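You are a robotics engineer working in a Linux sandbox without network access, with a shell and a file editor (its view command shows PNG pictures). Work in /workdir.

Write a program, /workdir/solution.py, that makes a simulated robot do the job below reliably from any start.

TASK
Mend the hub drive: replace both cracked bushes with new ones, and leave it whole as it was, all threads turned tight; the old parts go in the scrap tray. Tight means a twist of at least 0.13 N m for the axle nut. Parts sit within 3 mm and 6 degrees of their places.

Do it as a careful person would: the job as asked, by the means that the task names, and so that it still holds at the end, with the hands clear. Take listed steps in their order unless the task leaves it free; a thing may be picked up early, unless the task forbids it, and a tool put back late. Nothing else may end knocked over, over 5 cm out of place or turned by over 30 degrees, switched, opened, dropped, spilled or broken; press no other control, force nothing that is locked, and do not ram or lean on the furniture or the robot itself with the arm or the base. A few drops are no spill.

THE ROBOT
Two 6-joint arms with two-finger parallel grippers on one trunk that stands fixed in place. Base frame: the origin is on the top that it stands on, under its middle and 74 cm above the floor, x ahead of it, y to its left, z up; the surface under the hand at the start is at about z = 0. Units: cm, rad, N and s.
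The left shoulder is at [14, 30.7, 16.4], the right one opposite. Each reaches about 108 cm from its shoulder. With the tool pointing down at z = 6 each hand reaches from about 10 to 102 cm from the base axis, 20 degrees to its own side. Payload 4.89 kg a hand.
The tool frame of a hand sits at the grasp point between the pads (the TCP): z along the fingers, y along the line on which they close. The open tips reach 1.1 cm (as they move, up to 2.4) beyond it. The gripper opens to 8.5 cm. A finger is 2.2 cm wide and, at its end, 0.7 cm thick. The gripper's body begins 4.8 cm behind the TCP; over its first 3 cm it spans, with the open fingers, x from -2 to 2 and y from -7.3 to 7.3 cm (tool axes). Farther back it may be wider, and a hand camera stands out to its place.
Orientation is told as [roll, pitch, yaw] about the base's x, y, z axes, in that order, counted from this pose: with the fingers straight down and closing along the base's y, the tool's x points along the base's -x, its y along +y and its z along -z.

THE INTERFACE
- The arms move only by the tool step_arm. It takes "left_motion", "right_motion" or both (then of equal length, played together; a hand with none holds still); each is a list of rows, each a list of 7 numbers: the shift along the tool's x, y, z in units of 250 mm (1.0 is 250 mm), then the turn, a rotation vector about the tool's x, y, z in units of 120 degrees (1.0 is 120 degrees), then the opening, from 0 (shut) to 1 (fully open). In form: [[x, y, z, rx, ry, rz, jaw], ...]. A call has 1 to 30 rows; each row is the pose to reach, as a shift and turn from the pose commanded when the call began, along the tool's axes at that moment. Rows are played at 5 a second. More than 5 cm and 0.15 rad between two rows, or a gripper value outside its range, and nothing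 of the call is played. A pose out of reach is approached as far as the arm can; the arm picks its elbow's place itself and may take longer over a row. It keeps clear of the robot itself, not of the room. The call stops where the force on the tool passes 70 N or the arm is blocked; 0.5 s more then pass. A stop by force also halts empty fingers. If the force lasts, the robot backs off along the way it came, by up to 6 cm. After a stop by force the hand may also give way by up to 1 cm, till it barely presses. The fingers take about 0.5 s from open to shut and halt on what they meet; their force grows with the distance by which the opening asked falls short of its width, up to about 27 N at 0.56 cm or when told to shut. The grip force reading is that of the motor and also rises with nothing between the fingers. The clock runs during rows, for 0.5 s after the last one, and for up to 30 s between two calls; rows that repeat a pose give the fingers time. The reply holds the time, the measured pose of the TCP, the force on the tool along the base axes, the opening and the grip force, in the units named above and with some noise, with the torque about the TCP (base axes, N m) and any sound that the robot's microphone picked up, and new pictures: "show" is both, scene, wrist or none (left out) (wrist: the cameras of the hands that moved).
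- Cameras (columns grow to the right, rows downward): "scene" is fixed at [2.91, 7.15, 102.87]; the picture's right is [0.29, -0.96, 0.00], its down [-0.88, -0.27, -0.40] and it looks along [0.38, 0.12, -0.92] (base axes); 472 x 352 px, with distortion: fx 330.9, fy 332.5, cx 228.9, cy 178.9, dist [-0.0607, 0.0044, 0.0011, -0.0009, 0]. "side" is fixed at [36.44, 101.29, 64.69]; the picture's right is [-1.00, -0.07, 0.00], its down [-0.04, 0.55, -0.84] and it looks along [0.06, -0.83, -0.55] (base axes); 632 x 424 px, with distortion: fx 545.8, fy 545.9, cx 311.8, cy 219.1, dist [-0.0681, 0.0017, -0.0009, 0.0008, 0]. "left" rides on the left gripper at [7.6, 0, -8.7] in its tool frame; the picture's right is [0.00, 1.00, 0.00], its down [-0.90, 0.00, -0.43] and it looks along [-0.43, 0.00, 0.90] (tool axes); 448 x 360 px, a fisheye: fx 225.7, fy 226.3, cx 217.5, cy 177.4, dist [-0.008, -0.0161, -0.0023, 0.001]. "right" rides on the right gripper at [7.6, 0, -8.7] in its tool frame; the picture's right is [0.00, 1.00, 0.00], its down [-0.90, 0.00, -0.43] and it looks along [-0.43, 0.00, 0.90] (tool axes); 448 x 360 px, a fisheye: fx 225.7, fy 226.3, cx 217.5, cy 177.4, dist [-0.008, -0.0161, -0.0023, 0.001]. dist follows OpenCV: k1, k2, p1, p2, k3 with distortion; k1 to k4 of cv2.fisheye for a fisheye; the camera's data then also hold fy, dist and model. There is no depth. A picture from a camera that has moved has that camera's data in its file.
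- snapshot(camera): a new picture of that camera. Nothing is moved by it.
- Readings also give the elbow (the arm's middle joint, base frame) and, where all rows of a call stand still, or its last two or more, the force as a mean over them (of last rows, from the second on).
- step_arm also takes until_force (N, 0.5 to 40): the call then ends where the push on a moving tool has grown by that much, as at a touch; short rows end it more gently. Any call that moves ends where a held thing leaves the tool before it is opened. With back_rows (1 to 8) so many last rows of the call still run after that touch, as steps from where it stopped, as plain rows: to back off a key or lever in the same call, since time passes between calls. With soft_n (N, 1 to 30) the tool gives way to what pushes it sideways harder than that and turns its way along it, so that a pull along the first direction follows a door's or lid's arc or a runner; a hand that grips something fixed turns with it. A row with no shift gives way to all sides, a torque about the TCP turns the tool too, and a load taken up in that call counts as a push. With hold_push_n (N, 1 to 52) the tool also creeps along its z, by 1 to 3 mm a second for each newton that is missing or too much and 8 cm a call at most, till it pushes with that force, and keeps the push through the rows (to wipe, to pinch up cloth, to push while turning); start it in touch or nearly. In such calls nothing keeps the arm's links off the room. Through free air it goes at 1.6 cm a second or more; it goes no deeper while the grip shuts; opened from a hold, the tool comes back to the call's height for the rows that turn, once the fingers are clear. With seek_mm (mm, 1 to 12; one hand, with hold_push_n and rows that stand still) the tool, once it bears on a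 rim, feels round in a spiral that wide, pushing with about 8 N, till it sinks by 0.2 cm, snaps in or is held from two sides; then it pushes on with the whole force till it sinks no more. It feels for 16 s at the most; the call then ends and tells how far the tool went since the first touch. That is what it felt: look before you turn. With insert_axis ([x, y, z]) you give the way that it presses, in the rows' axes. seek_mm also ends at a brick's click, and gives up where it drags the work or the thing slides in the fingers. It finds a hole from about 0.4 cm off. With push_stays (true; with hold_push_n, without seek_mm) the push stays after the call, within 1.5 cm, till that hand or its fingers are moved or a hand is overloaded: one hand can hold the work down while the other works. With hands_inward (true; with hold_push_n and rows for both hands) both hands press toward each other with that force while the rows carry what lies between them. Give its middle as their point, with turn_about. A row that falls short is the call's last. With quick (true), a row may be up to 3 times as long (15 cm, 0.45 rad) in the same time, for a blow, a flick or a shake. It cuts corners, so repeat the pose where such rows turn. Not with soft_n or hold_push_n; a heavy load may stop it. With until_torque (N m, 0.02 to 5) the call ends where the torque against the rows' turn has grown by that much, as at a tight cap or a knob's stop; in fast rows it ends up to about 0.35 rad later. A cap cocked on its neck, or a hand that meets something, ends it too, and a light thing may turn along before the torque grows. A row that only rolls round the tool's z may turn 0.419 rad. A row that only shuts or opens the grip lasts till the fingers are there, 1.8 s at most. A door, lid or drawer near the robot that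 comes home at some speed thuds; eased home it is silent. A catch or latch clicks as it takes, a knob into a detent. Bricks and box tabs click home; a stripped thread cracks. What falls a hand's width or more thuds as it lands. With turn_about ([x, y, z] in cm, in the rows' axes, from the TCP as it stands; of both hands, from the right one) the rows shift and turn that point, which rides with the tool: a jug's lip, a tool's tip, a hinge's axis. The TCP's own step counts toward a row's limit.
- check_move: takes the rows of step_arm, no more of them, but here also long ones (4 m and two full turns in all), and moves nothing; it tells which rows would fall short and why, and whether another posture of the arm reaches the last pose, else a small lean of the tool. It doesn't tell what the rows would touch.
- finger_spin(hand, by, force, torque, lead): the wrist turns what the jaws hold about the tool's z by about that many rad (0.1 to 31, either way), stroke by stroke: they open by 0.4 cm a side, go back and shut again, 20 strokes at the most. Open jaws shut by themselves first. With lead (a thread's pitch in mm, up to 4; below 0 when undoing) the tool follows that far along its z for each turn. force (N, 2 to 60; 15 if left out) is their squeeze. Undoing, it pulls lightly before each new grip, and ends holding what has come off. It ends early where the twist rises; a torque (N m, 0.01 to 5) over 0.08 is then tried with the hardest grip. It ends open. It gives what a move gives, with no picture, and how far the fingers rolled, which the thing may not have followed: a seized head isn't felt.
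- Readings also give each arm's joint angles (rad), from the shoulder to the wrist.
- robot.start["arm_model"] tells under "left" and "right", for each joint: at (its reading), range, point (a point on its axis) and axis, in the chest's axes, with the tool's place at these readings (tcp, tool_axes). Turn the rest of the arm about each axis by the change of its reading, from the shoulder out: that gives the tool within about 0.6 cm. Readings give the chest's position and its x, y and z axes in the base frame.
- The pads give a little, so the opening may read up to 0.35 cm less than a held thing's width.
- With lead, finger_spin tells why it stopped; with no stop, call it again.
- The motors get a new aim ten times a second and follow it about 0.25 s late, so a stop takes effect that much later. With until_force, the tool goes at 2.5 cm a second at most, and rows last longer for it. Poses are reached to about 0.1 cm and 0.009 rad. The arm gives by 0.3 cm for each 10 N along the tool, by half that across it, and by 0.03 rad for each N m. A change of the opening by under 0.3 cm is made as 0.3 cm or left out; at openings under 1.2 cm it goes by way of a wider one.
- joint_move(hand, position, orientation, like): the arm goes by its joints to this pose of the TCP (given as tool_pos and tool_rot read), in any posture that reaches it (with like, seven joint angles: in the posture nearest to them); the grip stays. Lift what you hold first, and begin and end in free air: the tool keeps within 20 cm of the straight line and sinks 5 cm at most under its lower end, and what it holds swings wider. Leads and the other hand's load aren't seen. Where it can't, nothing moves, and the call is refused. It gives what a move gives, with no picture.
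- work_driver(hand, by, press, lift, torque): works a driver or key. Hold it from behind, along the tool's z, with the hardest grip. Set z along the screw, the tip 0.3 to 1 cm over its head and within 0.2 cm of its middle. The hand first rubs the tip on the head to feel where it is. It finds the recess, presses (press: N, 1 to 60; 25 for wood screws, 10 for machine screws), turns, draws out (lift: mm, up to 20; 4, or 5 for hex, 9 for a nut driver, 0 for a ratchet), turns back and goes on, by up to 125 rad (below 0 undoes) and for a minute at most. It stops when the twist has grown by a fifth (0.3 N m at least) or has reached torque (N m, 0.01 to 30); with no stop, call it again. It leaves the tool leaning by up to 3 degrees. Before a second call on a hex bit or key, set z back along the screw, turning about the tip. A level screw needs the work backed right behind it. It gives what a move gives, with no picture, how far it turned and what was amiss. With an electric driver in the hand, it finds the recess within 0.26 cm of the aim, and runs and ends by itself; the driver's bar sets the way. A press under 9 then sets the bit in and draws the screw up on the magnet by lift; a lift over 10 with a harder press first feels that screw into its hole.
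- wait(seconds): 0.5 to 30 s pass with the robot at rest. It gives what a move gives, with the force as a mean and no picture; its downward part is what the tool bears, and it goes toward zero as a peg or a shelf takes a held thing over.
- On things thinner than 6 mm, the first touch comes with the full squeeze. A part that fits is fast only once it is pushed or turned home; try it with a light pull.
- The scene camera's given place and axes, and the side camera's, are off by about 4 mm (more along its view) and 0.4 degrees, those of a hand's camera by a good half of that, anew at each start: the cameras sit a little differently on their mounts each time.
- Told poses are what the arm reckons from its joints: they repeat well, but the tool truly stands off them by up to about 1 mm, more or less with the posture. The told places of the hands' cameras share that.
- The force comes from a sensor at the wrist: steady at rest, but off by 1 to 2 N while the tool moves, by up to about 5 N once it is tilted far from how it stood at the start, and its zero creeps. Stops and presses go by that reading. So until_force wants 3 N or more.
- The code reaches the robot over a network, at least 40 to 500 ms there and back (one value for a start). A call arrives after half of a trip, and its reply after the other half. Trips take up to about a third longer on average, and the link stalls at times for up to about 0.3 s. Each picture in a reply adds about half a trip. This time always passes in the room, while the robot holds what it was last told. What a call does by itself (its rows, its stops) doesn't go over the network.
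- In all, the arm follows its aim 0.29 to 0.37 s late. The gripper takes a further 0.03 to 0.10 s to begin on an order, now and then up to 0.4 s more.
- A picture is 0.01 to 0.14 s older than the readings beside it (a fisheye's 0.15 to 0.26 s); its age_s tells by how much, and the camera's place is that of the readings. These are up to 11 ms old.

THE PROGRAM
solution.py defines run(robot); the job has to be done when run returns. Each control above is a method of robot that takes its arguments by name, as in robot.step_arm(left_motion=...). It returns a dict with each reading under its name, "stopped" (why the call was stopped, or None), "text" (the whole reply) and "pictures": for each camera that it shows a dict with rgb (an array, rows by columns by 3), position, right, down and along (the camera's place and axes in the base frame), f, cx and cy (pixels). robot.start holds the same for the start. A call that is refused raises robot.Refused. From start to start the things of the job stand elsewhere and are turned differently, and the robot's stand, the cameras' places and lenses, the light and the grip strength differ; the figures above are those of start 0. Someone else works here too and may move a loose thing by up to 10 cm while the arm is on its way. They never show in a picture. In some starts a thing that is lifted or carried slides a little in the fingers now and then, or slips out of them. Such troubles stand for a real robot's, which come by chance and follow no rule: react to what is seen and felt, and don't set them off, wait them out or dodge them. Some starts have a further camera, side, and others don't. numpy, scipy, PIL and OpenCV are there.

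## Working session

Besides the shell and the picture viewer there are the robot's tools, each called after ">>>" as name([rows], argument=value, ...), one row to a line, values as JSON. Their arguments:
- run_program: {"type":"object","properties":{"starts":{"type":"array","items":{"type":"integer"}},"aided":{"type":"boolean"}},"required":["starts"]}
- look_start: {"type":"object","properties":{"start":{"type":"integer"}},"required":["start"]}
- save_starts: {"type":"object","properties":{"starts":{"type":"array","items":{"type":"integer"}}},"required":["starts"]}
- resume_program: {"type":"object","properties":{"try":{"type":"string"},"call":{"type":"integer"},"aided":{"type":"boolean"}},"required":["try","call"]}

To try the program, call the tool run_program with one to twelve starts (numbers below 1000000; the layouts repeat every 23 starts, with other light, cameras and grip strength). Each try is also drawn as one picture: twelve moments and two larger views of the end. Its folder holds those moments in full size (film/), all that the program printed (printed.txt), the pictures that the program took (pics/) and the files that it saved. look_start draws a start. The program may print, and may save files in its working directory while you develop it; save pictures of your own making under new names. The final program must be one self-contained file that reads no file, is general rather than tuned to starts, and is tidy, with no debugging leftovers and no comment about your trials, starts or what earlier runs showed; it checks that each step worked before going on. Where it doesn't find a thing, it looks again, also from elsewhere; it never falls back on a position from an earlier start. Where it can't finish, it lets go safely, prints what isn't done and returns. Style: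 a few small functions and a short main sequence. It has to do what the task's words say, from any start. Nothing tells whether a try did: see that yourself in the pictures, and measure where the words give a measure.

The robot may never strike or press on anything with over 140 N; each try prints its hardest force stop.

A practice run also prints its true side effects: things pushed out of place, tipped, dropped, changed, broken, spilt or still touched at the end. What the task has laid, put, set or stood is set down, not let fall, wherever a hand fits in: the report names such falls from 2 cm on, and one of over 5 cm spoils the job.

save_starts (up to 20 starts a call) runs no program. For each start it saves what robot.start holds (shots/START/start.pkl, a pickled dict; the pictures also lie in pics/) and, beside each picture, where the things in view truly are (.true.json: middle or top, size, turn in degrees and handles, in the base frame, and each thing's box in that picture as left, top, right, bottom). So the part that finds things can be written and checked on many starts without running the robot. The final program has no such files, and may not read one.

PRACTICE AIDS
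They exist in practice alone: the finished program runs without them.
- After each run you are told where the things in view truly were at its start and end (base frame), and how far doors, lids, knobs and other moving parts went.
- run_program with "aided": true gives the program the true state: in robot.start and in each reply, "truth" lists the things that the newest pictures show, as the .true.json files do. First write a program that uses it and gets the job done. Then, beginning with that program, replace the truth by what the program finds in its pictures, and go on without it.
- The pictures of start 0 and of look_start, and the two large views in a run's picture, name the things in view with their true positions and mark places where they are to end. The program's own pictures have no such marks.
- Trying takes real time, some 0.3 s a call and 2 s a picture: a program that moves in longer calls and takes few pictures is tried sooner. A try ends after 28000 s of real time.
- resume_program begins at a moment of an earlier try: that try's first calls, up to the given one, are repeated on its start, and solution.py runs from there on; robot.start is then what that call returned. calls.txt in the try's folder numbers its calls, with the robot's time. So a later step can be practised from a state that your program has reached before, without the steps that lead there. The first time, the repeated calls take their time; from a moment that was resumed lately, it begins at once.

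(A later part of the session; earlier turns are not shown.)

```bash
cd /workdir && cat src/a_vision.py
```

```text
"""Mend the hub drive: strip it, swap its two cracked bushes for new ones and build it up again.

The right hand does the work and measures everything with its own camera, which it first
calibrates on the sprocket. Lengths are in cm, angles in rad, forces in N.
"""
import math
from collections import namedtuple
from functools import cached_property

import cv2
import numpy as np
from scipy import ndimage
from scipy.optimize import least_squares
from scipy.spatial.transform import Rotation

# A ring-shaped part. "hold" is the height of the TCP over its underside, "jaw" the opening to come with.
Part = namedtuple("Part", "name colour radius bore height sides reach width hold jaw")
NUT = Part("axle nut", "grey", 1.1, 0.6, 1.3, 6, 1.1, 1.9, 2.6, 0.42)
SPACER = Part("spacer", "brass", 1.2, 0.66, 1.3, 24, 1.2, 2.4, 2.65, 0.48)
SPROCKET = Part("sprocket", "grey", 2.1, 0.66, 3.6, 4, 7.1, 4.2, 4.75, 0.7)
OLD_BUSH = Part("cracked bush", "grey", 1.25, 0.6, 2.4, 24, 1.25, 2.5, 3.75, 0.44)
NEW_BUSH = Part("new bush", "black", 1.25, 0.6, 2.4, 24, 1.25, 2.5, 3.2, 0.5)

# The drive: heights of the seats over the bench, and the circle of the pins and bushes.
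BUSH_SEAT, HUB_TOP, SPROCKET_SEAT, SPACER_SEAT, NUT_SEAT, AXLE_TOP = 6.7, 8.0, 7.7, 11.3, 12.55, 13.85
PIN_CIRCLE, BOLT_RISE, THREAD_PITCH = 3.6, 2.35, 0.125
TRAY_SIZE, TRAY_FLOOR, TRAY_RIM = (10, 13), 0.4, 3.5

# Where a part is: its middle, its turn about the vertical, and whether it lies on its side.
Place = namedtuple("Place", "middle yaw lying")

CELL = 0.25
GRID = np.stack(np.meshgrid(np.arange(-6, 62, CELL), np.arange(-44, 46, CELL), indexing="ij"), -1)
UP = np.array([0.0, 0.0, 1.0])


class Trouble(Exception):
    """A step cannot be done."""


class Slipped(Exception):
    """The part is no longer in the fingers."""


def heading(angle):
    return np.array([math.cos(angle), math.sin(angle), 0.0])


def at(point, z):
    return np.array([point[0], point[1], z])


def apart(a, b):
    return math.hypot(a[0] - b[0], a[1] - b[1])


def on_bench(point):
    return bool(np.all((GRID[0, 0] < point[:2]) & (point[:2] < GRID[-1, -1])))


def nearest_turn(angle, wanted, period):
    return angle + period * round((wanted - angle) / period)


def ring(middle, radius, sides=24, phase=0.0):
    return np.array([middle + radius * heading(phase + 2 * math.pi * k / sides) for k in range(sides)])


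def pin_circle(axis, yaw, z):
    return ring(at(axis, z), PIN_CIRCLE, 4, yaw + math.pi / 4)


# ---------------------------------------------------------------- seeing

class View:
    """A picture of a hand camera, whose told place is corrected by `mount` (shift, turn)."""

    def __init__(self, picture, mount):
        self.picture = picture
        axes = np.column_stack([picture["right"], picture["down"], picture["along"]])
        self.origin = picture["position"] + axes @ mount[:3]
        self.axes = axes @ Rotation.from_rotvec(mount[3:]).as_matrix()
        self.focal = np.array([picture["f"], picture["fy"]])
        self.centre = np.array([picture["cx"], picture["cy"]])
        self.lens = [*picture["dist"][::-1], 1.0]

    def project(self, points):
        local = (points - self.origin) @ self.axes
        radius = np.hypot(local[..., 0], local[..., 1]) + 1e-9
        angle = np.minimum(np.arctan2(radius, local[..., 2]), 1.4)
        scale = angle * np.polyval(self.lens, angle ** 2) / radius
        return local[..., :2] * scale[..., None] * self.focal + self.centre

    def lift(self, pixel, z):
        """The point at height z that a pixel shows."""
        offset = (pixel - self.centre) / self.focal
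        angle = radius = np.linalg.norm(offset) + 1e-9
        for _ in range(6):
            angle = radius / np.polyval(self.lens, angle ** 2)
        ray = self.axes @ [*(offset * math.sin(angle) / radius), math.cos(angle)]
        return self.origin + ray * (z - self.origin[2]) / min(ray[2], -1e-3)

    def sample(self, image, points):
        pixels = self.project(points).astype(np.float32)
        values = cv2.remap(image.astype(np.float32), pixels.reshape(-1, pixels.shape[-2], 2), None, cv2.INTER_LINEAR)
        return values.reshape(pixels.shape[:-1])

    def plan(self, image, z):
        """The image laid out on the bench's grid at height z."""
        return self.sample(image, np.dstack([GRID, np.full(GRID.shape[:2], z)]))

    @cached_property
    def tones(self):
        """Lightness, greenness and warmth, on a logarithmic scale."""
        smooth = cv2.GaussianBlur(self.picture["rgb"].astype(np.float32), (0, 0), 1.0)
        red, green, blue = np.log(smooth + 6).transpose(2, 0, 1)
        return (red + green + blue) / 3, green - (red + blue) / 2, red - blue

    @cached_property
    def masks(self):
        light, green, warmth = (cv2.GaussianBlur(tone, (0, 0), 0.7) for tone in self.tones)
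        greenish = (green > 0.05) & (green < 0.35) & (light > 3.3)
        usual = [np.median(tone[greenish]) for tone in (light, green, warmth)]
        light, green, warmth = light - usual[0], green / usual[1], warmth - usual[2]
        bench = (green > 0.55) & (abs(warmth) < 0.3) & (light > -1.1)
        weight = cv2.GaussianBlur(bench.astype(np.float32), (0, 0), 15)
        shade = light - cv2.GaussianBlur(light * bench, (0, 0), 15) / (weight + 1e-6)
        bench &= shade > -0.65
        red, brass = (warmth > 0.4) & (green < -1), (warmth > 0.4) & (green > 0)
        return {"bench": bench, "red": red, "brass": brass, "shade": shade,
                "black": ~bench & (shade < -0.35) & (abs(warmth) < 0.4), "grey": ~bench & (abs(warmth) < 0.35)}

    @cached_property
    def slopes(self):
        """Gradients of lightness and of warmth."""
        return [np.dstack([cv2.Sobel(tone, -1, 1, 0), cv2.Sobel(tone, -1, 0, 1)]) / 8 for tone in self.tones[::2]]


def edge_points(polygon):
    """Evenly spaced points on a closed polygon, with their outward normals."""
    closed = np.vstack([polygon, polygon[:1]])
    run = np.concatenate([[0], np.cumsum(np.linalg.norm(np.diff(closed, axis=0), axis=1))])
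    steps = np.linspace(0, run[-1], max(12, int(run[-1] / 2.5)) + 1)
    nodes = np.column_stack([np.interp(steps, run, closed[:, k]) for k in (0, 1)])
    points, along = (nodes[1:] + nodes[:-1]) / 2, np.diff(nodes, axis=0)
    normals = along[:, ::-1] * (1, -1) / np.linalg.norm(along, axis=1)[:, None]
    return points, normals * np.sign(np.sum(normals * (points - points.mean(0))))


def match(view, outlines, reach, channel=0):
    """Shift outlines onto the picture's edges; gives the shift in pixels and a score up to 1.

    Each outline is a polygon and a sign: 1 if lighter inside, -1 if darker, 0 if either.
    """
    edges = [edge_points(polygon) for polygon, _ in outlines]
    points, normals = (np.vstack(column) for column in zip(*edges))
    signs = np.concatenate([np.full(len(edge[0]), sign) for edge, (_, sign) in zip(edges, outlines)])
    best = np.zeros(2)
    for steps in (np.arange(-round(reach), round(reach) + 1), np.linspace(-0.8, 0.8, 11)):
        shifts = best + np.stack(np.meshgrid(steps, steps), -1).reshape(-1, 2)
        slopes = cv2.remap(view.slopes[channel], (shifts[:, None] + points).astype(np.float32), None, cv2.INTER_CUBIC)
        rise = (slopes * normals).sum(2)
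        scores = np.tanh(np.where(signs == 0, abs(rise), -rise * signs) / 0.1).mean(1)
        best = shifts[scores.argmax()]
    return best, scores.max()


def sprocket_marks(view, axis, yaw, foot):
    """The bolt heads and the top of the boss: for each its middle and its outlines."""
    marks = [(bolt, [(view.project(ring(bolt, 0.5)), 1)]) for bolt in pin_circle(axis, yaw, foot + BOLT_RISE)]
    boss = at(axis, foot + SPROCKET.height)
    return marks + [(boss, [(view.project(ring(boss, SPROCKET.radius)), 1)])]


def outlines_of(view, part, place):
    """The edges that a part shows at a place."""
    if part is SPROCKET:
        return [line for _, lines in sprocket_marks(view, place.middle, place.yaw, place.middle[2] - 1.8) for line in lines]
    turn = Rotation.from_euler("yz", [math.pi / 2 * place.lying, place.yaw]).as_matrix()
    near = UP * part.height / 2 * np.sign((view.origin - place.middle) @ turn[:, 2])
    phase = math.pi / 6 * place.lying
    face, back, bore = (view.project(place.middle + ring(end, radius, sides, phase) @ turn.T) for end, radius, sides in
                        ((near, part.radius, part.sides), (-near, part.radius, part.sides), (near, part.bore, 24)))
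    hull = cv2.convexHull(np.vstack([face, back]).astype(np.float32))[:, 0]
    if part.colour == "brass":
        return [(hull, 1)]
    if part.colour == "black":
        return [(hull, -1), (bore, -1)]
    return [(hull, 0), (bore, -1)] + [(face, 1)] * (not place.lying)


def fit(view, part, places, reach):
    """The best of some trial places, each shifted by up to `reach` to suit the picture, and its score."""
    best = None, -1.0
    for place in places:
        pixels = reach * view.focal[0] / np.linalg.norm(place.middle - view.origin)
        shift, score = match(view, outlines_of(view, part, place), pixels, int(part.colour == "brass"))
        if score > best[1]:
            best = place._replace(middle=view.lift(view.project(place.middle) + shift, place.middle[2])), score
    return best


def measure(view, part, near, floor=0.0, reach=0.7):
    """Where and how a part rests on a level floor near a point, and the score of that."""
    standing = at(near, floor + part.height / 2)
    turns = np.arange(0, 2 * math.pi / part.sides, 0.1) if part.sides < 24 else [0.0]
    place, score = fit(view, part, [Place(standing, yaw, False) for yaw in turns], reach)
    if part is not SPROCKET:
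        trials = [Place(at(near, floor + part.width / 2), yaw, True) for yaw in np.arange(0, math.pi, 0.2)]
        lying, lying_score = fit(view, part, trials, reach)
        if lying_score > score:
            place = lying
    turns = np.linspace(-0.1, 0.1, 11) if place.lying or part.sides < 24 else [0.0]
    return fit(view, part, [place._replace(yaw=place.yaw + turn) for turn in turns], 0.1)


def sightings(view, part, floor=0.0):
    """Rough places of the patches on the bench that have a part's colour, size and roundness."""
    masks = view.masks
    labels, _ = ndimage.label(masks[part.colour])
    found = []
    for index, box in enumerate(ndimage.find_objects(labels), 1):
        box = tuple(slice(max(0, side.start - 6), side.stop + 6) for side in box)
        patch = ndimage.binary_fill_holes(labels[box] == index)
        if not 20 < patch.sum() < 40000:
            continue
        pixels = np.argwhere(patch)[:, ::-1] + (box[1].start, box[0].start)
        point = view.lift(pixels.mean(0), floor + part.height / 2)
        size = math.sqrt(patch.sum() / math.pi) * np.linalg.norm(point - view.origin) / view.focal[0] / part.reach
        narrow, wide = np.linalg.eigvalsh(np.cov(pixels.T))
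        rim = ndimage.binary_dilation(patch, iterations=5) & ~ndimage.binary_dilation(patch, iterations=2)
        dark = np.median(masks["shade"][box][patch]) < -0.5
        if (0.55 < size < 1.55 and narrow > 0.25 * wide and masks["bench"][box][rim].mean() > 0.5 and on_bench(point)
                and (part is SPROCKET or dark == (part is NEW_BUSH))):
            found.append(point)
    return found


def tray_in(view):
    """The middle of the red tray and the direction of its length, if the picture shows it whole."""
    labels, count = ndimage.label(view.plan(view.masks["red"], TRAY_RIM - 0.3) > 0.5)
    if count:
        cells = GRID[labels == 1 + np.bincount(labels.ravel())[1:].argmax()]
        middle, sides, turn = cv2.minAreaRect(cells.astype(np.float32))
        if abs(np.sort(sides) - TRAY_SIZE).max() < 1.8:
            return at(middle, 0.0), heading(math.radians(turn + 90 * (sides[1] > sides[0])))
    return None
```

```bash
cd /workdir && cat src/b_hand.py src/c_bench.py
```

```text
# ---------------------------------------------------------------- moving

DOWN = np.diag([-1.0, 1.0, -1.0])
FINGER_TIP, FINGER_HALF_WIDTH = 2.4, 1.1

# A pose of the tool. A pitch over 0 leans it toward its heading, away from its camera.
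Pose = namedtuple("Pose", "pos yaw pitch")
# A part in the fingers: its middle in tool axes, the tool's pitch that stands it up, its turn against the tool.
Held = namedtuple("Held", "part offset pitch spin")


def frame(yaw, pitch):
    return Rotation.from_euler("yz", [pitch, yaw]).as_matrix() @ DOWN


def hand_points(jaw):
    """Points on the fingers, the gripper's body and the camera, in tool axes."""
    half = 4.25 * jaw
    levels = [(1.1, half, 2.3), (1.1, half + 0.7, 2.3), (1.1, half + 1.3, 0), (1.6, half + 2.6, -2),
              (2, 7, -4.8), (2, 3.5, -4.8), (2, 0, -4.8), (3.8, 4, -7.8), (3.8, 0, -7.8)]
    body = [(x * a, y * b, z) for x, y, z in levels for a in (-1, 0, 1) for b in (-1, 1)]
    return np.array(body + [(x, y, z) for x, z in ((6, -7.8), (8.3, -7.1), (11.3, -9)) for y in (-2.5, 0, 2.5)])


class Hand:
    def __init__(self, robot, side):
        self.robot, self.side = robot, side
        self.reading, self.jaw, self.held = robot.start, 1.0, None

    def read(self, name):
        return self.reading[f"{self.side}_{name}"]

    @property
    def axes(self):
        return Rotation.from_euler("xyz", self.read("tool_rot")).as_matrix() @ DOWN

    @property
    def pose(self):
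        """The measured pose, its yaw counted through the wrist's whole range."""
        joints, (_, pitch, yaw) = self.read("joint angles"), self.read("tool_rot")
        wound = (joints[0] - joints[6]) * (1 if self.side == "right" else -1)
        return Pose(np.array(self.read("tool_pos")), nearest_turn(yaw, wound, 2 * math.pi), pitch)

    def row(self, shift, turn=(0, 0, 0)):
        return [float(value) for value in (*self.axes.T @ shift / 25, *np.divide(turn, math.radians(120)), self.jaw)]

    def rows_to(self, goal, count):
        start = self.pose
        between = [Pose(*(a + (b - a) * k / count for a, b in zip(start, goal))) for k in range(1, count + 1)]
        return [self.row(pos - start.pos, Rotation.from_matrix(self.axes.T @ frame(yaw, pitch)).as_rotvec())
                for pos, yaw, pitch in between]

    def play(self, rows, **options):
        """Play rows; tells whether they were stopped."""
        self.reading = self.robot.step_arm(**{self.side + "_motion": rows}, **options)
        if self.held and not self.grips(self.held.part):
            self.held = None
            raise Slipped
        return bool(self.reading["stopped"])

    def grips(self, part):
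        return -0.7 < self.read("finger_gap") - part.width < 0.4

    def reaches(self, *poses):
        rows = self.rows_to(poses[0], 3) + [self.rows_to(pose, 1)[0] for pose in poses[1:]]
        return "short" not in self.robot.check_move(**{self.side + "_motion": rows})["text"]

    def move(self, goal, **options):
        """Go straight to a pose; tells whether the tool got there."""
        for _ in range(4):
            start = self.pose
            turn = math.hypot(goal.yaw - start.yaw, goal.pitch - start.pitch)
            count = math.ceil(max(np.linalg.norm(goal.pos - start.pos) / 3.5, turn / 0.13, 1))
            rows = self.rows_to(goal, count)[:22]
            if self.play(rows + rows[-1:], **options):
                return False
            if count <= 22:
                break
        return np.linalg.norm(self.pose.pos - goal.pos) < 0.5 and abs(self.pose.yaw - goal.yaw) < 0.05

    def nudge(self, shift, step=0.5, **options):
        """Shift the commanded pose; tells whether that was stopped."""
        count = min(29, math.ceil(np.linalg.norm(shift) / step + 1e-6))
        rows = [self.row(shift * k / count) for k in range(1, count + 1)]
        return self.play(rows + rows[-1:], **options)

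    def settle(self, pos):
        """Take out the last fraction of a millimetre."""
        for _ in range(3):
            error = pos - self.pose.pos
            if math.hypot(*error[:2]) < 0.035:
                break
            self.nudge(0.6 * error)

    def roll(self, turn, rise=0.0, step=0.41, **options):
        """Turn about the upright tool's own axis, anticlockwise from above; tells whether that was stopped."""
        count = min(29, math.ceil(abs(turn) / step + 1e-6))
        rows = [self.row(UP * rise * k / count, (0, 0, -turn * k / count)) for k in range(1, count + 1)]
        return self.play(rows + rows[-1:], **options)

    def open(self, jaw):
        self.held = None
        if jaw != self.jaw:
            self.jaw = jaw
            self.play([self.row(0 * UP)])

    def shut_on(self, part):
        self.open(0.0)
        return self.grips(part)

    def lower(self, z, force=6, step=0.5):
        """Go down to a height or to a touch; gives how far above that height the tool is then."""
        self.nudge(UP * (z - self.pose.pos[2]), step, until_force=force)
        return self.pose.pos[2] - z

    def rise(self, z):
        if self.pose.pos[2] < z - 0.2:
            self.nudge(UP * (z - self.pose.pos[2]), 2.0)


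# ---------------------------------------------------------------- the bench

SURVEY = [Pose(np.array([x, y, 29.0]), 0.0, pitch)
          for x, y, pitch in ((38, -18, 0.1), (38, 10, 0.1), (26, 14, 0.35), (26, -10, 0.35))]
SURE = 0.7


class Bench:
    """The right hand at the bench: what it has seen there, and how it takes up and sets down parts."""

    def __init__(self, robot):
        self.hand = Hand(robot, "right")
        self.base = np.array(robot.start["arm_model"]["right"]["point"][0])
        self.mount = np.zeros(6)
        self.clear = np.zeros(GRID.shape[:2], bool)
        self.axis, self.sprocket_on = None, True
        self.views, self.places, self.bumps = [], {}, []

    def look(self):
        """Take a picture and bring the map of the clear bench up to date."""
        view = View(self.hand.robot.snapshot(camera="right")["pictures"]["right"], self.mount)
        if not self.hand.held:
            over_fingers = np.zeros(view.masks["bench"].shape)
            over_fingers[8:int(view.centre[1]), 70:-70] = 1
            steep = np.linalg.norm(GRID - view.origin[:2], axis=-1) < 0.5 * view.origin[2]
            self.clear &= ~(steep & (view.plan(over_fingers, 0) > 0.5))
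            self.clear |= view.plan(view.masks["bench"], 0) > 0.7
        return view

    def survey(self, aside=0.0):
        """Look over the whole bench."""
        self.hand.rise(self.travel_height())
        self.hand.open(1.0)
        self.views = []
        for pose in SURVEY:
            self.hand.rise(pose.pos[2])
            self.hand.move(pose._replace(pos=pose.pos - (aside, aside, 0)))
            self.views.append(self.look())
        self.clear = np.any([view.plan(view.masks["bench"], 0) > 0.7 for view in self.views], 0)

    def heights(self, without=None):
        """How high things may stand on each cell. What hides the far bench is taken to slope up like the leaflet."""
        taken = ~self.clear
        backdrop = np.logical_and.accumulate(taken[::-1])[::-1]
        heights = np.maximum(3.6 * taken, 2.2 * CELL * backdrop.cumsum(0))
        if without is not None:
            heights[np.linalg.norm(GRID - without.middle[:2], axis=-1) < 2.2] = 0
        radius = np.linalg.norm(GRID - self.axis[:2], axis=-1)
        for within, height in ((7.2 * self.sprocket_on, 10.2), (6.0, 10.2), (2.2, AXLE_TOP)):
            heights[radius < within] = height
        return heights

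    def best_pose(self, poses, jaw, heights):
        """Of some poses the one within reach where the hand keeps best clear of things."""
        grown = [ndimage.maximum_filter(heights, size) for size in (3, 9, 17)]

        def cost(pose):
            points = pose.pos + hand_points(jaw) @ frame(pose.yaw, pose.pitch).T
            cells = np.clip(np.rint((points[:, :2] - GRID[0, 0]) / CELL).astype(int), 0, np.array(heights.shape) - 1)
            overlap = [np.clip(layer[tuple(cells.T)] - points[:, 2], 0, 2).sum() for layer in grown]
            bumped = sum(apart(pose.pos, old.pos) < 1 and abs(math.sin(pose.yaw - old.yaw)) < 0.4 for old in self.bumps)
            return np.dot(overlap, (3, 0.5, 0.05)) + 0.1 * abs(pose.yaw - self.hand.pose.yaw) + 5 * abs(pose.pitch) + 20 * bumped

        for pose in sorted((pose for pose in poses if self.wrist_allows(pose)), key=cost):
            if self.hand.reaches(pose._replace(pos=at(pose.pos, self.travel_height())), pose._replace(pos=pose.pos - 0.3 * UP)):
                return pose
        return None

    def mid_yaw(self, point):
        """The tool's yaw over a point with the wrist in the middle of its range."""
        return math.atan2(point[1] - self.base[1], point[0] - self.base[0]) - math.asin(13.4 / max(14, apart(point, self.base)))

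    def wrist_allows(self, pose):
        return abs(pose.yaw - self.mid_yaw(pose.pos)) < 2.85

    def travel_height(self):
        return AXLE_TOP + 1 + (self.hand.held.part.hold if self.hand.held else FINGER_TIP)

    def travel(self, pose, height=0.0):
        """Go to over a pose, above everything on the bench."""
        height = max(height, self.travel_height())
        self.hand.rise(height)
        goal = pose._replace(pos=at(pose.pos, height))
        if not (self.hand.move(goal) or self.hand.move(goal)):
            raise Trouble("the hand can't get to where it has to go")

    def grasps(self, part, place):
        """The poses in which a part can be taken."""
        if place.lying:
            ways = [(place.yaw + k * math.pi, -0.35) for k in range(-2, 3)]
        else:
            step = math.pi / (3 if part is NUT else 12)
            ways = [(place.yaw + k * step, pitch) for k in range(round(-5 / step), round(5 / step)) for pitch in (0, 0.3, -0.3)]
        return [self.grasp(part, place, *way) for way in ways]

    @staticmethod
    def grasp(part, place, yaw, pitch):
        lowest = FINGER_TIP * math.cos(pitch) + FINGER_HALF_WIDTH * abs(math.sin(pitch)) + 0.15
        over = lowest - part.width / 2 if place.lying else max(lowest, part.hold) - part.height / 2
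        ahead = (over * math.sin(pitch) - 0.4 * place.lying) / math.cos(pitch)
        return Pose(place.middle + over * UP + ahead * heading(yaw), yaw, pitch)

    def plan_grasp(self, part, place):
        heights = self.heights(place)
        if part is SPROCKET:
            heights[heights < 4] = 0
        return self.best_pose(self.grasps(part, place), part.jaw, heights)

    def seen(self, part, views, near):
        """The places where some pictures show a part, the nearest first."""
        found = [measure(view, part, point, reach=0.4 * part.reach) for view in views for point in sightings(view, part)]
        places = []
        for place, score in sorted(found, key=lambda item: -item[1]):
            if score > SURE and all(apart(place.middle, other.middle) > 2 for other in places):
                places.append(place)
        return sorted(places, key=lambda place: apart(place.middle, near))

    def guesses(self, part):
        """Where a part may be: where it last was, then what the last and new surveys show."""
        last = self.places.pop(part, None)
        near = self.axis if last is None else last.middle
        yield from self.seen(part, self.views, near) if last is None else [last]
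        for aside in (0.0, 5.0):
            self.survey(aside)
            yield from self.seen(part, self.views, near)

    def find(self, part):
        """Look for a part from close above."""
        for guess in self.guesses(part):
            pose = self.plan_grasp(part, guess)
            if pose:
                self.travel(pose)
                self.hand.open(part.jaw)
                for place in self.seen(part, [self.look()], guess.middle):
                    return place._replace(yaw=nearest_turn(place.yaw, guess.yaw, math.pi if place.lying else 2 * math.pi / part.sides))
        raise Trouble(f"no {part.name} is to be found within reach")

    def pick(self, part):
        """One try at taking a part off the bench."""
        hand = self.hand
        place = self.places[part] = self.find(part)
        pose = self.plan_grasp(part, place)
        if not pose:
            return False
        self.travel(pose)
        if hand.lower(pose.pos[2] + 3.2, step=2) < 0.5:
            close, score = fit(self.look(), part, [place._replace(yaw=place.yaw + turn) for turn in np.linspace(-0.06, 0.06, 13)], 0.5)
            if score < SURE:
                return False
            pose = self.grasp(part, close, pose.yaw + close.yaw - place.yaw if part is NUT else pose.yaw, pose.pitch)
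            hand.move(pose._replace(pos=pose.pos + 3.2 * UP))
            if hand.lower(pose.pos[2]) < 0.3:
                return self.take_hold(part, close)
        self.bumps.append(pose)
        return False

    def take_hold(self, part, place):
        hand = self.hand
        if not hand.shut_on(part):
            hand.open(part.jaw)
            return False
        offset = hand.axes.T @ (place.middle - hand.pose.pos) * (1, 0, 1)
        pitch = hand.pose.pitch + 1.2 * place.lying
        hand.held = Held(part, offset, pitch * (abs(pitch) > 0.05), place.yaw - hand.pose.yaw)
        return True

    def holding_pose(self, point, foot, yaw):
        """The pose that has the held part upright over a point with its underside at height `foot`."""
        held = self.hand.held
        return Pose(at(point, foot + held.part.height / 2) - frame(yaw, held.pitch) @ held.offset, yaw, held.pitch)

    def free_spots(self, part, clear):
        """Spots where a part has room, the roomiest and nearest to the drive first."""
        room = ndimage.distance_transform_edt(np.pad(clear, 1))[1:-1, 1:-1] * CELL - part.reach
        away = np.linalg.norm(GRID - self.axis[:2], axis=-1)
        handy = (np.linalg.norm(GRID - self.base[:2], axis=-1) > 30) & (GRID[..., 0] > 16) & (away > 10 + part.reach)
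        worth = np.where(handy & (room > 0.5), np.minimum(room, 4.5) - 0.08 * away, -np.inf)
        while np.isfinite(worth.max()):
            spot = GRID[np.unravel_index(worth.argmax(), worth.shape)]
            yield spot
            worth[np.linalg.norm(GRID - spot, axis=-1) < 4] = -np.inf

    def park(self):
        """Set the held part down on a free spot, leaving room for the sprocket while that is on the drive."""
        hand, held = self.hand, self.hand.held
        clear = self.clear.copy()
        if self.sprocket_on:
            clear &= np.linalg.norm(GRID - next(self.free_spots(SPROCKET, clear), self.axis[:2]), axis=-1) > SPROCKET.reach + 1
        for spot in self.free_spots(held.part, clear):
            yaws = np.arange(-4, 5, math.pi / 12)
            pose = self.best_pose([self.holding_pose(spot, 0, yaw) for yaw in yaws], held.part.jaw, self.heights())
            if pose:
                self.places[held.part] = Place(at(spot, held.part.height / 2), pose.yaw + held.spin, False)
                self.travel(pose)
                if self.set_down(pose.pos[2]):
                    self.clear &= np.linalg.norm(GRID - spot, axis=-1) > held.part.reach
                    return
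        raise Trouble(f"there is no room to set down the {held.part.name}")

    def set_down(self, z, leeway=1.0):
        """Lower the held part till it rests, about at tool height z, and let go."""
        hand, part = self.hand, self.hand.held.part
        force = 7 if part is SPROCKET else 4
        if hand.lower(z + 1.2, force + 2, step=2) > leeway - 1.2 + 0.5 or hand.lower(z - 0.6, force, step=0.15) > 0.6 + leeway:
            return False
        hand.open(part.jaw)
        hand.rise(hand.pose.pos[2] + part.height + 1)
        return True

    def fetch(self, part):
        """Take a part off the bench, upright in an upright hand; any other way it is first set down anew."""
        for _ in range(8):
            if self.pick(part):
                if not self.hand.held.pitch:
                    return
                self.park()
        raise Trouble(f"the {part.name} can't be taken up")
```

```bash
cd /workdir && cat src/d_job.py; cat dev/dbg.py; cat dev/build.sh; cat dev/calls.sh
```

```text
# ---------------------------------------------------------------- the job

HEX = math.pi / 3
STROKE = 5 * HEX
TIGHT = 0.24
SPIRAL = [0 * UP, *ring(0 * UP, 0.1, 6), *ring(0 * UP, 0.19, 12), *ring(0 * UP, 0.29, 16)]


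class Job(Bench):
    def __init__(self, robot):
        super().__init__(robot)
        self.hub_yaw, self.tray, self.scrap_side, self.cracked = 0.0, None, UP, []

    def make_room(self):
        """Fold the left arm up out of the way, which also swings its shoulder back from the bench."""
        left = Hand(self.hand.robot, "left")
        self.hand.rise(38)
        self.hand.move(Pose(np.array([38.0, -18, 38]), 0.0, 0.0))
        left.rise(48)
        if not all(left.move(Pose(np.array(pos), 0.0, 0.0)) for pos in ((42.0, 42, 58), (36.0, 27, 60))):
            raise Trouble("the left arm doesn't get out of the way")

    def find_drive(self):
        for aside in (0.0, 5.0):
            self.survey(aside)
            found = [measure(view, SPROCKET, point, SPROCKET_SEAT, 3.5)
                     for view in self.views for point in sightings(view, SPROCKET, SPROCKET_SEAT)]
            for place, score in sorted(found, key=lambda item: -item[1]):
                if score > SURE and self.calibrate(place):
                    return
        raise Trouble("the hub drive isn't to be seen")

    def calibrate(self, place):
        """Look at the sprocket from four sides, and fit the axle's place and the camera's mount to that."""
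        self.axis, shots = at(place.middle, 0.0), []
        yaw = nearest_turn(place.yaw, 0.0, math.pi / 2)
        for side, height in ((0, 27), (2, 17), (1, 17), (0, 17), (-1, 17)):
            self.travel(Pose(self.axis + 3.5 * heading(side * math.pi / 2), side * math.pi / 2, 0.0), height)
            view = self.look()
            marks = sprocket_marks(view, self.axis, yaw, SPROCKET_SEAT)
            shift, score = match(view, [line for _, lines in marks for line in lines], 14)
            if score < SURE:
                return False
            pixels = [view.project(point) + shift + match(view, [(line + shift, sign) for line, sign in lines], 2)[0]
                      for point, lines in marks]
            shots.append((view.picture, np.array(pixels)))

        def errors(guess):
            points = np.vstack([pin_circle(guess[6:], guess[8], SPROCKET_SEAT + BOLT_RISE), at(guess[6:], SPACER_SEAT)])
            misses = [View(picture, guess[:6]).project(points) - pixels for picture, pixels in shots]
            return np.concatenate([*np.reshape(misses, (-1, 2)), guess[:3] * 0.75, guess[3:6] * 37])

        result = least_squares(errors, [*np.zeros(6), *self.axis[:2], yaw], loss="soft_l1", f_scale=0.3)
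        self.mount, self.axis, self.hub_yaw = result.x[:6], at(result.x[6:], 0.0), result.x[8]
        return np.median(abs(result.fun)) < 0.5

    def reach_onto_drive(self, part, point, foot, yaw):
        """Come down around a part on the drive and take hold of it."""
        hand, pose = self.hand, Pose(at(point, foot + part.hold), yaw, 0.0)
        hand.rise(self.travel_height())
        hand.open(part.jaw)
        self.travel(pose)
        if hand.lower(pose.pos[2]) > 0.3:
            raise Trouble(f"something is in the way of the {part.name}")
        hand.settle(pose.pos)
        return self.take_hold(part, Place(at(point, foot + part.height / 2), self.hub_yaw, False))

    def wrist_range(self):
        middle = self.mid_yaw(self.axis)
        return middle - STROKE / 2, middle + STROKE / 2

    def regrip_nut(self, yaw):
        """Open, turn the hand by whole flats to about `yaw` and grip again."""
        hand = self.hand
        hand.open(0.34)
        hand.roll(nearest_turn(0.0, yaw - hand.pose.yaw, HEX))
        if not hand.shut_on(NUT):
            raise Trouble("the fingers miss the axle nut")

    def unscrew_nut(self):
        hand, (low, high) = self.hand, self.wrist_range()
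        if not self.reach_onto_drive(NUT, self.axis, NUT_SEAT, nearest_turn(self.hub_yaw, low + HEX / 2, HEX)):
            raise Trouble("the fingers miss the axle nut")
        turns = 0.0
        while turns < 13:
            turn = high - hand.pose.yaw
            turns += turn / (2 * math.pi)
            height = NUT_SEAT + NUT.hold + min(turns * THREAD_PITCH, 0.75)
            hand.roll(turn, height - hand.pose.pos[2])
            if turns > 6.8:
                if not hand.nudge(UP, 0.1, until_force=5):
                    return
                hand.nudge(UP * (height - hand.pose.pos[2]))
            self.regrip_nut(low)
        raise Trouble("the axle nut doesn't come off")

    def lift_off(self, part, foot):
        """Take a part off the axle and set it aside. If it slips, see whether it has fallen back."""
        hand = self.hand
        for attempt in range(4):
            try:
                if not hand.held and not self.reach_onto_drive(part, self.axis, foot, nearest_turn(hand.pose.yaw, 0.8, HEX)):
                    if attempt:
                        return
                    raise Trouble(f"the fingers miss the {part.name}")
                if hand.nudge(UP * (self.travel_height() - hand.pose.pos[2]), 0.4, until_force=25):
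                    raise Trouble(f"the {part.name} is stuck")
                self.sprocket_on &= part is not SPROCKET
                return self.park()
            except Slipped:
                continue
        raise Trouble(f"the {part.name} keeps slipping")

    def strip_drive(self):
        self.unscrew_nut()
        self.lift_off(NUT, NUT_SEAT + 0.75)
        self.lift_off(SPACER, SPACER_SEAT)
        self.lift_off(SPROCKET, SPROCKET_SEAT)

    def find_cracked(self):
        """Cracked bushes are grey where sound ones are black."""
        pockets, shades = pin_circle(self.axis, self.hub_yaw, BUSH_SEAT + OLD_BUSH.height), []
        self.hand.open(1.0)
        for yaw in np.array([0, 1, 2, -1]) * math.pi / 2:
            self.travel(Pose(self.axis + 5 * heading(yaw), yaw, 0.0), 19)
            view = self.look()
            light = view.tones[0]
            shades.append([np.median(view.sample(light, ring(pocket, 0.95)))
                           - np.median(view.sample(light, ring(at(pocket, HUB_TOP), 1.9))) for pocket in pockets])
            order = np.argsort(np.mean(shades, 0))
            if len(shades) > 1 and np.diff(np.mean(shades, 0)[order])[1] > 0.3:
                self.cracked = list(pockets[order[2:]])
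                return
        raise Trouble("two cracked bushes can't be told from the sound ones")

    def pocket_yaw(self, pocket):
        """A yaw at which the fingers stand between the neighbouring bushes."""
        yaw = math.atan2(*(pocket - self.axis)[1::-1])
        return nearest_turn(yaw, self.mid_yaw(self.axis), math.pi)

    def find_tray(self):
        for aside in (None, 0.0, 5.0):
            if aside is not None:
                self.survey(aside)
            found = [(apart(tray[0], view.origin), tray) for view in self.views if (tray := tray_in(view))]
            if found:
                return min(found, key=lambda item: item[0])[1]
        raise Trouble("the scrap tray isn't to be seen")

    def lay_in_tray(self):
        """Set the held bush into the tray, at the other end from the last one."""
        for _ in range(6):
            middle, length = self.tray
            side = length * (-1 if length @ self.scrap_side > 0 else 1)
            heights = self.heights()
            heights[heights < 4] = 0
            poses = [self.holding_pose(middle + 2.5 * side, TRAY_FLOOR, yaw) for yaw in np.arange(-4, 5, math.pi / 12)]
            pose = self.best_pose(poses, OLD_BUSH.jaw, heights)
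            if not pose:
                break
            self.travel(pose)
            self.tray = tray_in(self.look()) or self.find_tray()
            if apart(self.tray[0], middle) < 1 and abs(self.tray[1] @ length) > 0.95:
                if self.set_down(pose.pos[2]):
                    self.scrap_side = side
                    return
                self.bumps.append(pose)
        raise Trouble("the cracked bush can't be set into the tray")

    def scrap_bush(self, pocket):
        hand = self.hand
        self.tray = self.tray or self.find_tray()
        for attempt in range(6):
            try:
                if not self.reach_onto_drive(OLD_BUSH, pocket, BUSH_SEAT + 0.1, self.pocket_yaw(pocket)):
                    self.fetch(OLD_BUSH)
                hand.nudge(2 * UP, 0.3)
                return self.lay_in_tray()
            except Slipped:
                continue
        raise Trouble("the cracked bush keeps slipping")

    def has_slid(self):
        """Whether the held part is no longer where the fingers took it."""
        hand, held = self.hand, self.hand.held
        place = Place(hand.pose.pos + hand.axes @ held.offset, hand.pose.yaw + held.spin, False)
        seen, score = fit(self.look(), held.part, [place], 0.6)
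        return False

    def bring(self, part, point, rim, yaw):
        """Fetch a part and bring it over a point of the drive; gives the pose in which it touches height `rim`."""
        self.fetch(part)
        pose = self.holding_pose(point, rim, yaw(self.hand.held))
        self.travel(pose)
        return None if self.has_slid() else pose

    def feel_in(self, pose, depth, force):
        """From just over `pose`, try the held part at nearby points till it sinks by `depth`."""
        hand = self.hand
        if hand.lower(pose.pos[2] + 0.3, force) > 0.2:
            return False
        for offset in SPIRAL:
            hand.nudge(pose.pos + offset + 0.3 * UP - hand.pose.pos)
            hand.settle(pose.pos + offset + 0.3 * UP)
            if hand.lower(pose.pos[2] - depth, force, step=0.1) < depth - 0.3:
                return True
            hand.rise(pose.pos[2] + 0.45)
        return False

    def fit_part(self, part, point, rim, yaw, seat):
        """Bring a part and seat it, anew if it slides, slips or doesn't go in."""
        for _ in range(6):
            try:
                pose = self.bring(part, point, rim, yaw)
                if pose and seat(pose):
                    return
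                if self.hand.held:
                    self.park()
            except Slipped:
                continue
        raise Trouble(f"the {part.name} doesn't go into its place")

    def press_home(self, point, top, jaw):
        """Press on a part with the fingertips; tells whether its top comes down to its height."""
        hand = self.hand
        hand.rise(top + 1.5 + FINGER_TIP)
        hand.open(jaw)
        hand.nudge(at(point - hand.pose.pos, 0.0))
        home = any(hand.lower(top + FINGER_TIP - 0.9, force, step=0.15) < 1.05 for force in (14, 14, 14))
        hand.rise(self.travel_height())
        return home

    def fit_bush(self, pocket):
        def seat(pose):
            if not self.feel_in(pose, 0.6, 7):
                return False
            self.hand.open(OLD_BUSH.jaw)
            if not self.press_home(pocket, pocket[2], 0.0):
                raise Trouble("the new bush doesn't go home")
            return True

        self.fit_part(NEW_BUSH, pocket, HUB_TOP, lambda held: self.pocket_yaw(pocket), seat)
        self.places.pop(NEW_BUSH)
        self.views = []

    def swap_bushes(self):
        self.find_cracked()
        for pocket in self.cracked:
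            self.scrap_bush(pocket)
        for pocket in self.cracked:
            self.fit_bush(pocket)

    def fit_sprocket(self):
        hand = self.hand

        def yaw(held):
            straight = nearest_turn(self.hub_yaw - held.spin, self.mid_yaw(self.axis), 2 * math.pi)
            return straight if self.wrist_allows(Pose(self.axis, straight, 0.0)) else nearest_turn(straight, 0.8, math.pi)

        def seat(pose):
            if not self.feel_in(pose, 1.5, 8):
                return False
            home = pose.pos[2] - (AXLE_TOP - 1.8 - SPROCKET_SEAT)
            for turn in (0.0, 0.02, -0.04, 0.06, -0.08):
                hand.roll(turn)
                if any(hand.lower(home - 0.5, 8, step=0.15) < 0.7 for _ in range(2)):
                    hand.open(SPROCKET.jaw)
                    self.sprocket_on = True
                    return True
                hand.rise(home + 1.8)
            return False

        self.fit_part(SPROCKET, self.axis, AXLE_TOP - 1.8, yaw, seat)

    def fit_spacer(self):
        def seat(pose):
            return self.feel_in(pose, 0.8, 5) and self.set_down(pose.pos[2] - AXLE_TOP + SPACER_SEAT, 0.3)

        self.fit_part(SPACER, self.axis, AXLE_TOP, lambda held: nearest_turn(0.0, self.hand.pose.yaw, 0.1), seat)

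    def fit_nut(self):
        high = self.wrist_range()[1]
        self.fit_part(NUT, self.axis, AXLE_TOP, lambda held: high, lambda pose: self.feel_in(pose, 0.7, 4))

    def screw_nut(self):
        hand, (low, high) = self.hand, self.wrist_range()
        turns = 0.0
        while turns < 11:
            start = hand.pose
            sink = min(THREAD_PITCH * STROKE / (2 * math.pi), start.pos[2] - NUT_SEAT - NUT.hold)
            stopped = hand.roll(low - start.yaw, -sink, 0.18, until_torque=0.08)
            turns += (start.yaw - hand.pose.yaw) / (2 * math.pi)
            self.regrip_nut(high)
            if stopped and self.tighten():
                if turns < 5.5:
                    raise Trouble("the axle nut binds before it is down")
                return hand.open(NUT.jaw)
        raise Trouble("the axle nut doesn't get tight")

    def tighten(self):
        hand = self.hand
        hand.open(0.34)
        slack = hand.read("ft_torque")[2]
        hand.shut_on(NUT)
        for _ in range(25):
            hand.roll(-0.03)
            if abs(hand.read("ft_torque")[2] - slack) > TIGHT:
                return True
        return False

    def build_drive(self):
        self.fit_sprocket()
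        self.fit_spacer()
        self.fit_nut()
        self.screw_nut()

    def withdraw(self):
        """Set down what is still held and lift the hand clear."""
        try:
            if self.hand.held:
                self.park()
        except (Trouble, Slipped):
            self.hand.lower(FINGER_TIP)
        self.hand.open(max(self.hand.jaw, OLD_BUSH.jaw))
        self.hand.rise(30)


def run(robot):
    job = Job(robot)
    steps = [job.make_room, job.find_drive, job.strip_drive, job.swap_bushes, job.build_drive]
    try:
        while steps:
            steps[0]()
            steps.pop(0)
    except (Trouble, Slipped, robot.Refused) as trouble:
        print(f"Stopped: {trouble}. Not done:", ", ".join(step.__name__.replace("_", " ") for step in steps))
    job.withdraw()


# ======== development logging (not part of the final program)
import functools, pickle as _pickle, traceback as _tb
_run = run
_S = {"depth": 0, "t": 0.0, "truth": [], "n": 0, "log": [], "job": None}
np.set_printoptions(precision=2, suppress=True, linewidth=200)
def _f(v):
    if isinstance(v, Part): return v.name
    if isinstance(v, (Pose, Place, Held)): return type(v).__name__[:2] + "(" + ",".join(_f(x) for x in v) + ")"
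    if isinstance(v, (float, np.floating)): return f"{v:.2f}"
    if isinstance(v, np.ndarray): return str(v) if v.size < 10 else "arr"
    if isinstance(v, (list, tuple)): return "[" + ",".join(_f(x) for x in v[:5]) + "]"
    if isinstance(v, View): return "view"
    if callable(v): return "fn"
    return str(v)
def _log(*a):
    _S["log"].append(f"{_S['n']:4d} {_S['t']:5.0f} " + " " * _S["depth"] + " ".join(str(x) for x in a))
def _trace(owner, name):
    fn = getattr(owner, name) if owner else globals()[name]
    @functools.wraps(fn)
    def w(*a, **k):
        args = a[1:] if owner else a
        if owner: _log(">", name, *[_f(x) for x in args])
        _S["depth"] += 1
        try:
            r = fn(*a, **k)
        except BaseException as e:
            _S["depth"] -= 1; _log("!", name, type(e).__name__, e); raise
        _S["depth"] -= 1
        if r is not None: _log("<", name, _f(r))
        return r
    setattr(owner, name, w) if owner else globals().__setitem__(name, w)
for _n in "survey best_pose seen find pick take_hold park set_down fetch".split(): _trace(Bench, _n)
for _n in [n for n, v in vars(Job).items() if callable(v) and n not in ("__init__", "wrist_range", "pocket_yaw", "regrip_nut")]: _trace(Job, _n)
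_trace(None, "measure"); _trace(None, "tray_in")
_fit = fit
def fit(view, part, places, reach):
    r = _fit(view, part, places, reach)
    import sys
    if sys._getframe(1).f_code.co_name != "measure": _log("fit", part.name, _f(r), "from", _f(places[len(places) // 2]))
    return r
_NAMES = ("new bush", "cracked bush", "axle nut", "axle spacer", "chain sprocket", "scrap tray")
class _Proxy:
    def __init__(self, robot): self._r = robot; self.start = robot.start; self.Refused = robot.Refused; self.prev = {}
    def __getattr__(self, name):
        fn = getattr(self._r, name)
        def call(**k):
            _S["n"] += 1
            r = fn(**k)
            _S["t"] = r.get("time_s", _S["t"])
            if name == "step_arm":
                s = "right" if "right_motion" in k else "left"
                extra = {a: b for a, b in k.items() if "motion" not in a}
                other = [f"{a}={b}" for a, b in r.items() if "sound" in a or "heard" in a]
                _log(".", s[0], r[s + "_tool_pos"], r[s + "_tool_rot"], "F", r[s + "_wrist_force"], "Tz", r[s + "_ft_torque"][2], "gap", r[s + "_finger_gap"], extra or "", ("STOP " + r["stopped"][:110]) if r["stopped"] else "", *other)
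            elif name == "check_move":
                if "short" in r["text"]: _log(". check", r["text"][:110])
            elif name == "snapshot":
                _log(". PIC", _S["n"])
                now = {(t["name"], tuple(t["centre"]), t["yaw"], t["tilt"]) for t in r.get("truth") or [] if t["name"] in _NAMES}
                for t in sorted(now - set(self.prev)): _log(". TRUE", *t)
                self.prev = now | set(self.prev)
            return r
        return call
_init = Job.__init__
def _init2(self, robot): _S["job"] = self; _init(self, robot)
Job.__init__ = _init2
def run(robot):
    try:
        _run(_Proxy(robot))
    except Exception:
        print(_tb.format_exc()[-900:]); _log(_tb.format_exc())
    j = _S["job"]
    _log("mount", list(np.round(j.mount, 5)), "axis", j.axis, j.hub_yaw)
    open("log.txt", "w").write("\n".join(_S["log"]) + "\n")
    _pickle.dump(dict(mount=j.mount, axis=j.axis, yaw=j.hub_yaw, clear=j.clear), open("state.pkl", "wb"))
    print("slips", sum("! " in l and "Slipped" in l for l in _S["log"]))
#!/bin/bash
cd /workdir
cat src/a_vision.py src/b_hand.py src/c_bench.py src/d_job.py > dev/main.py
if [ "$1" = final ]; then cp dev/main.py solution.py; else cat dev/main.py dev/dbg.py > solution.py; fi
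python -c "import solution" && wc -l dev/main.py; rm -rf __pycache__
#!/bin/bash
awk -v a=$2 -v b=$3 '$1>=a && $1<=b' runs/$1/log.txt | grep -v "measure\|best_pose \[" | sed 's/STOP stopped in row/ST/; s/(right hand): the force on the tool changed.*//' | cut -c1-${4:-170}
```

```bash
cd /workdir && grep -n "fit_bush\|fit_sprocket\|fit_spacer" runs/019_start0/log.txt | head; ls runs/019_start0 runs/019_start6 | head -30; tail -3 runs/019_start0/log.txt | cut -c1-250
```

```text
228: 142   300  > fit_bush [34.    5.45  9.1 ]
310: 190   379  > fit_bush [34.   10.54  9.1 ]
381: 225   441  > fit_sprocket
425: 245   478  > fit_spacer
864: 463   874  ! fit_spacer Trouble the spacer doesn't go into its place
runs/019_start0:
calls.txt
film
film.png
log.txt
pics
printed.txt
solution.py
state.pkl

runs/019_start6:
calls.txt
film
film.png
log.txt
pics
printed.txt
solution.py
state.pkl
 463   874 > withdraw
 464   877  . r [43.29, 12.7, 29.96] [0.002, 0.003, -2.691] F [0.4, -0.4, -0.3] Tz 0.02 gap 4.08  
 464   877 mount [np.float64(0.04232), np.float64(0.00832), np.float64(0.18079), np.float64(-0.00721), np.float64(0.00538), np.float64(0.00211)] axis [31.46  8.    0.  ] -0.00018005912041272912
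```

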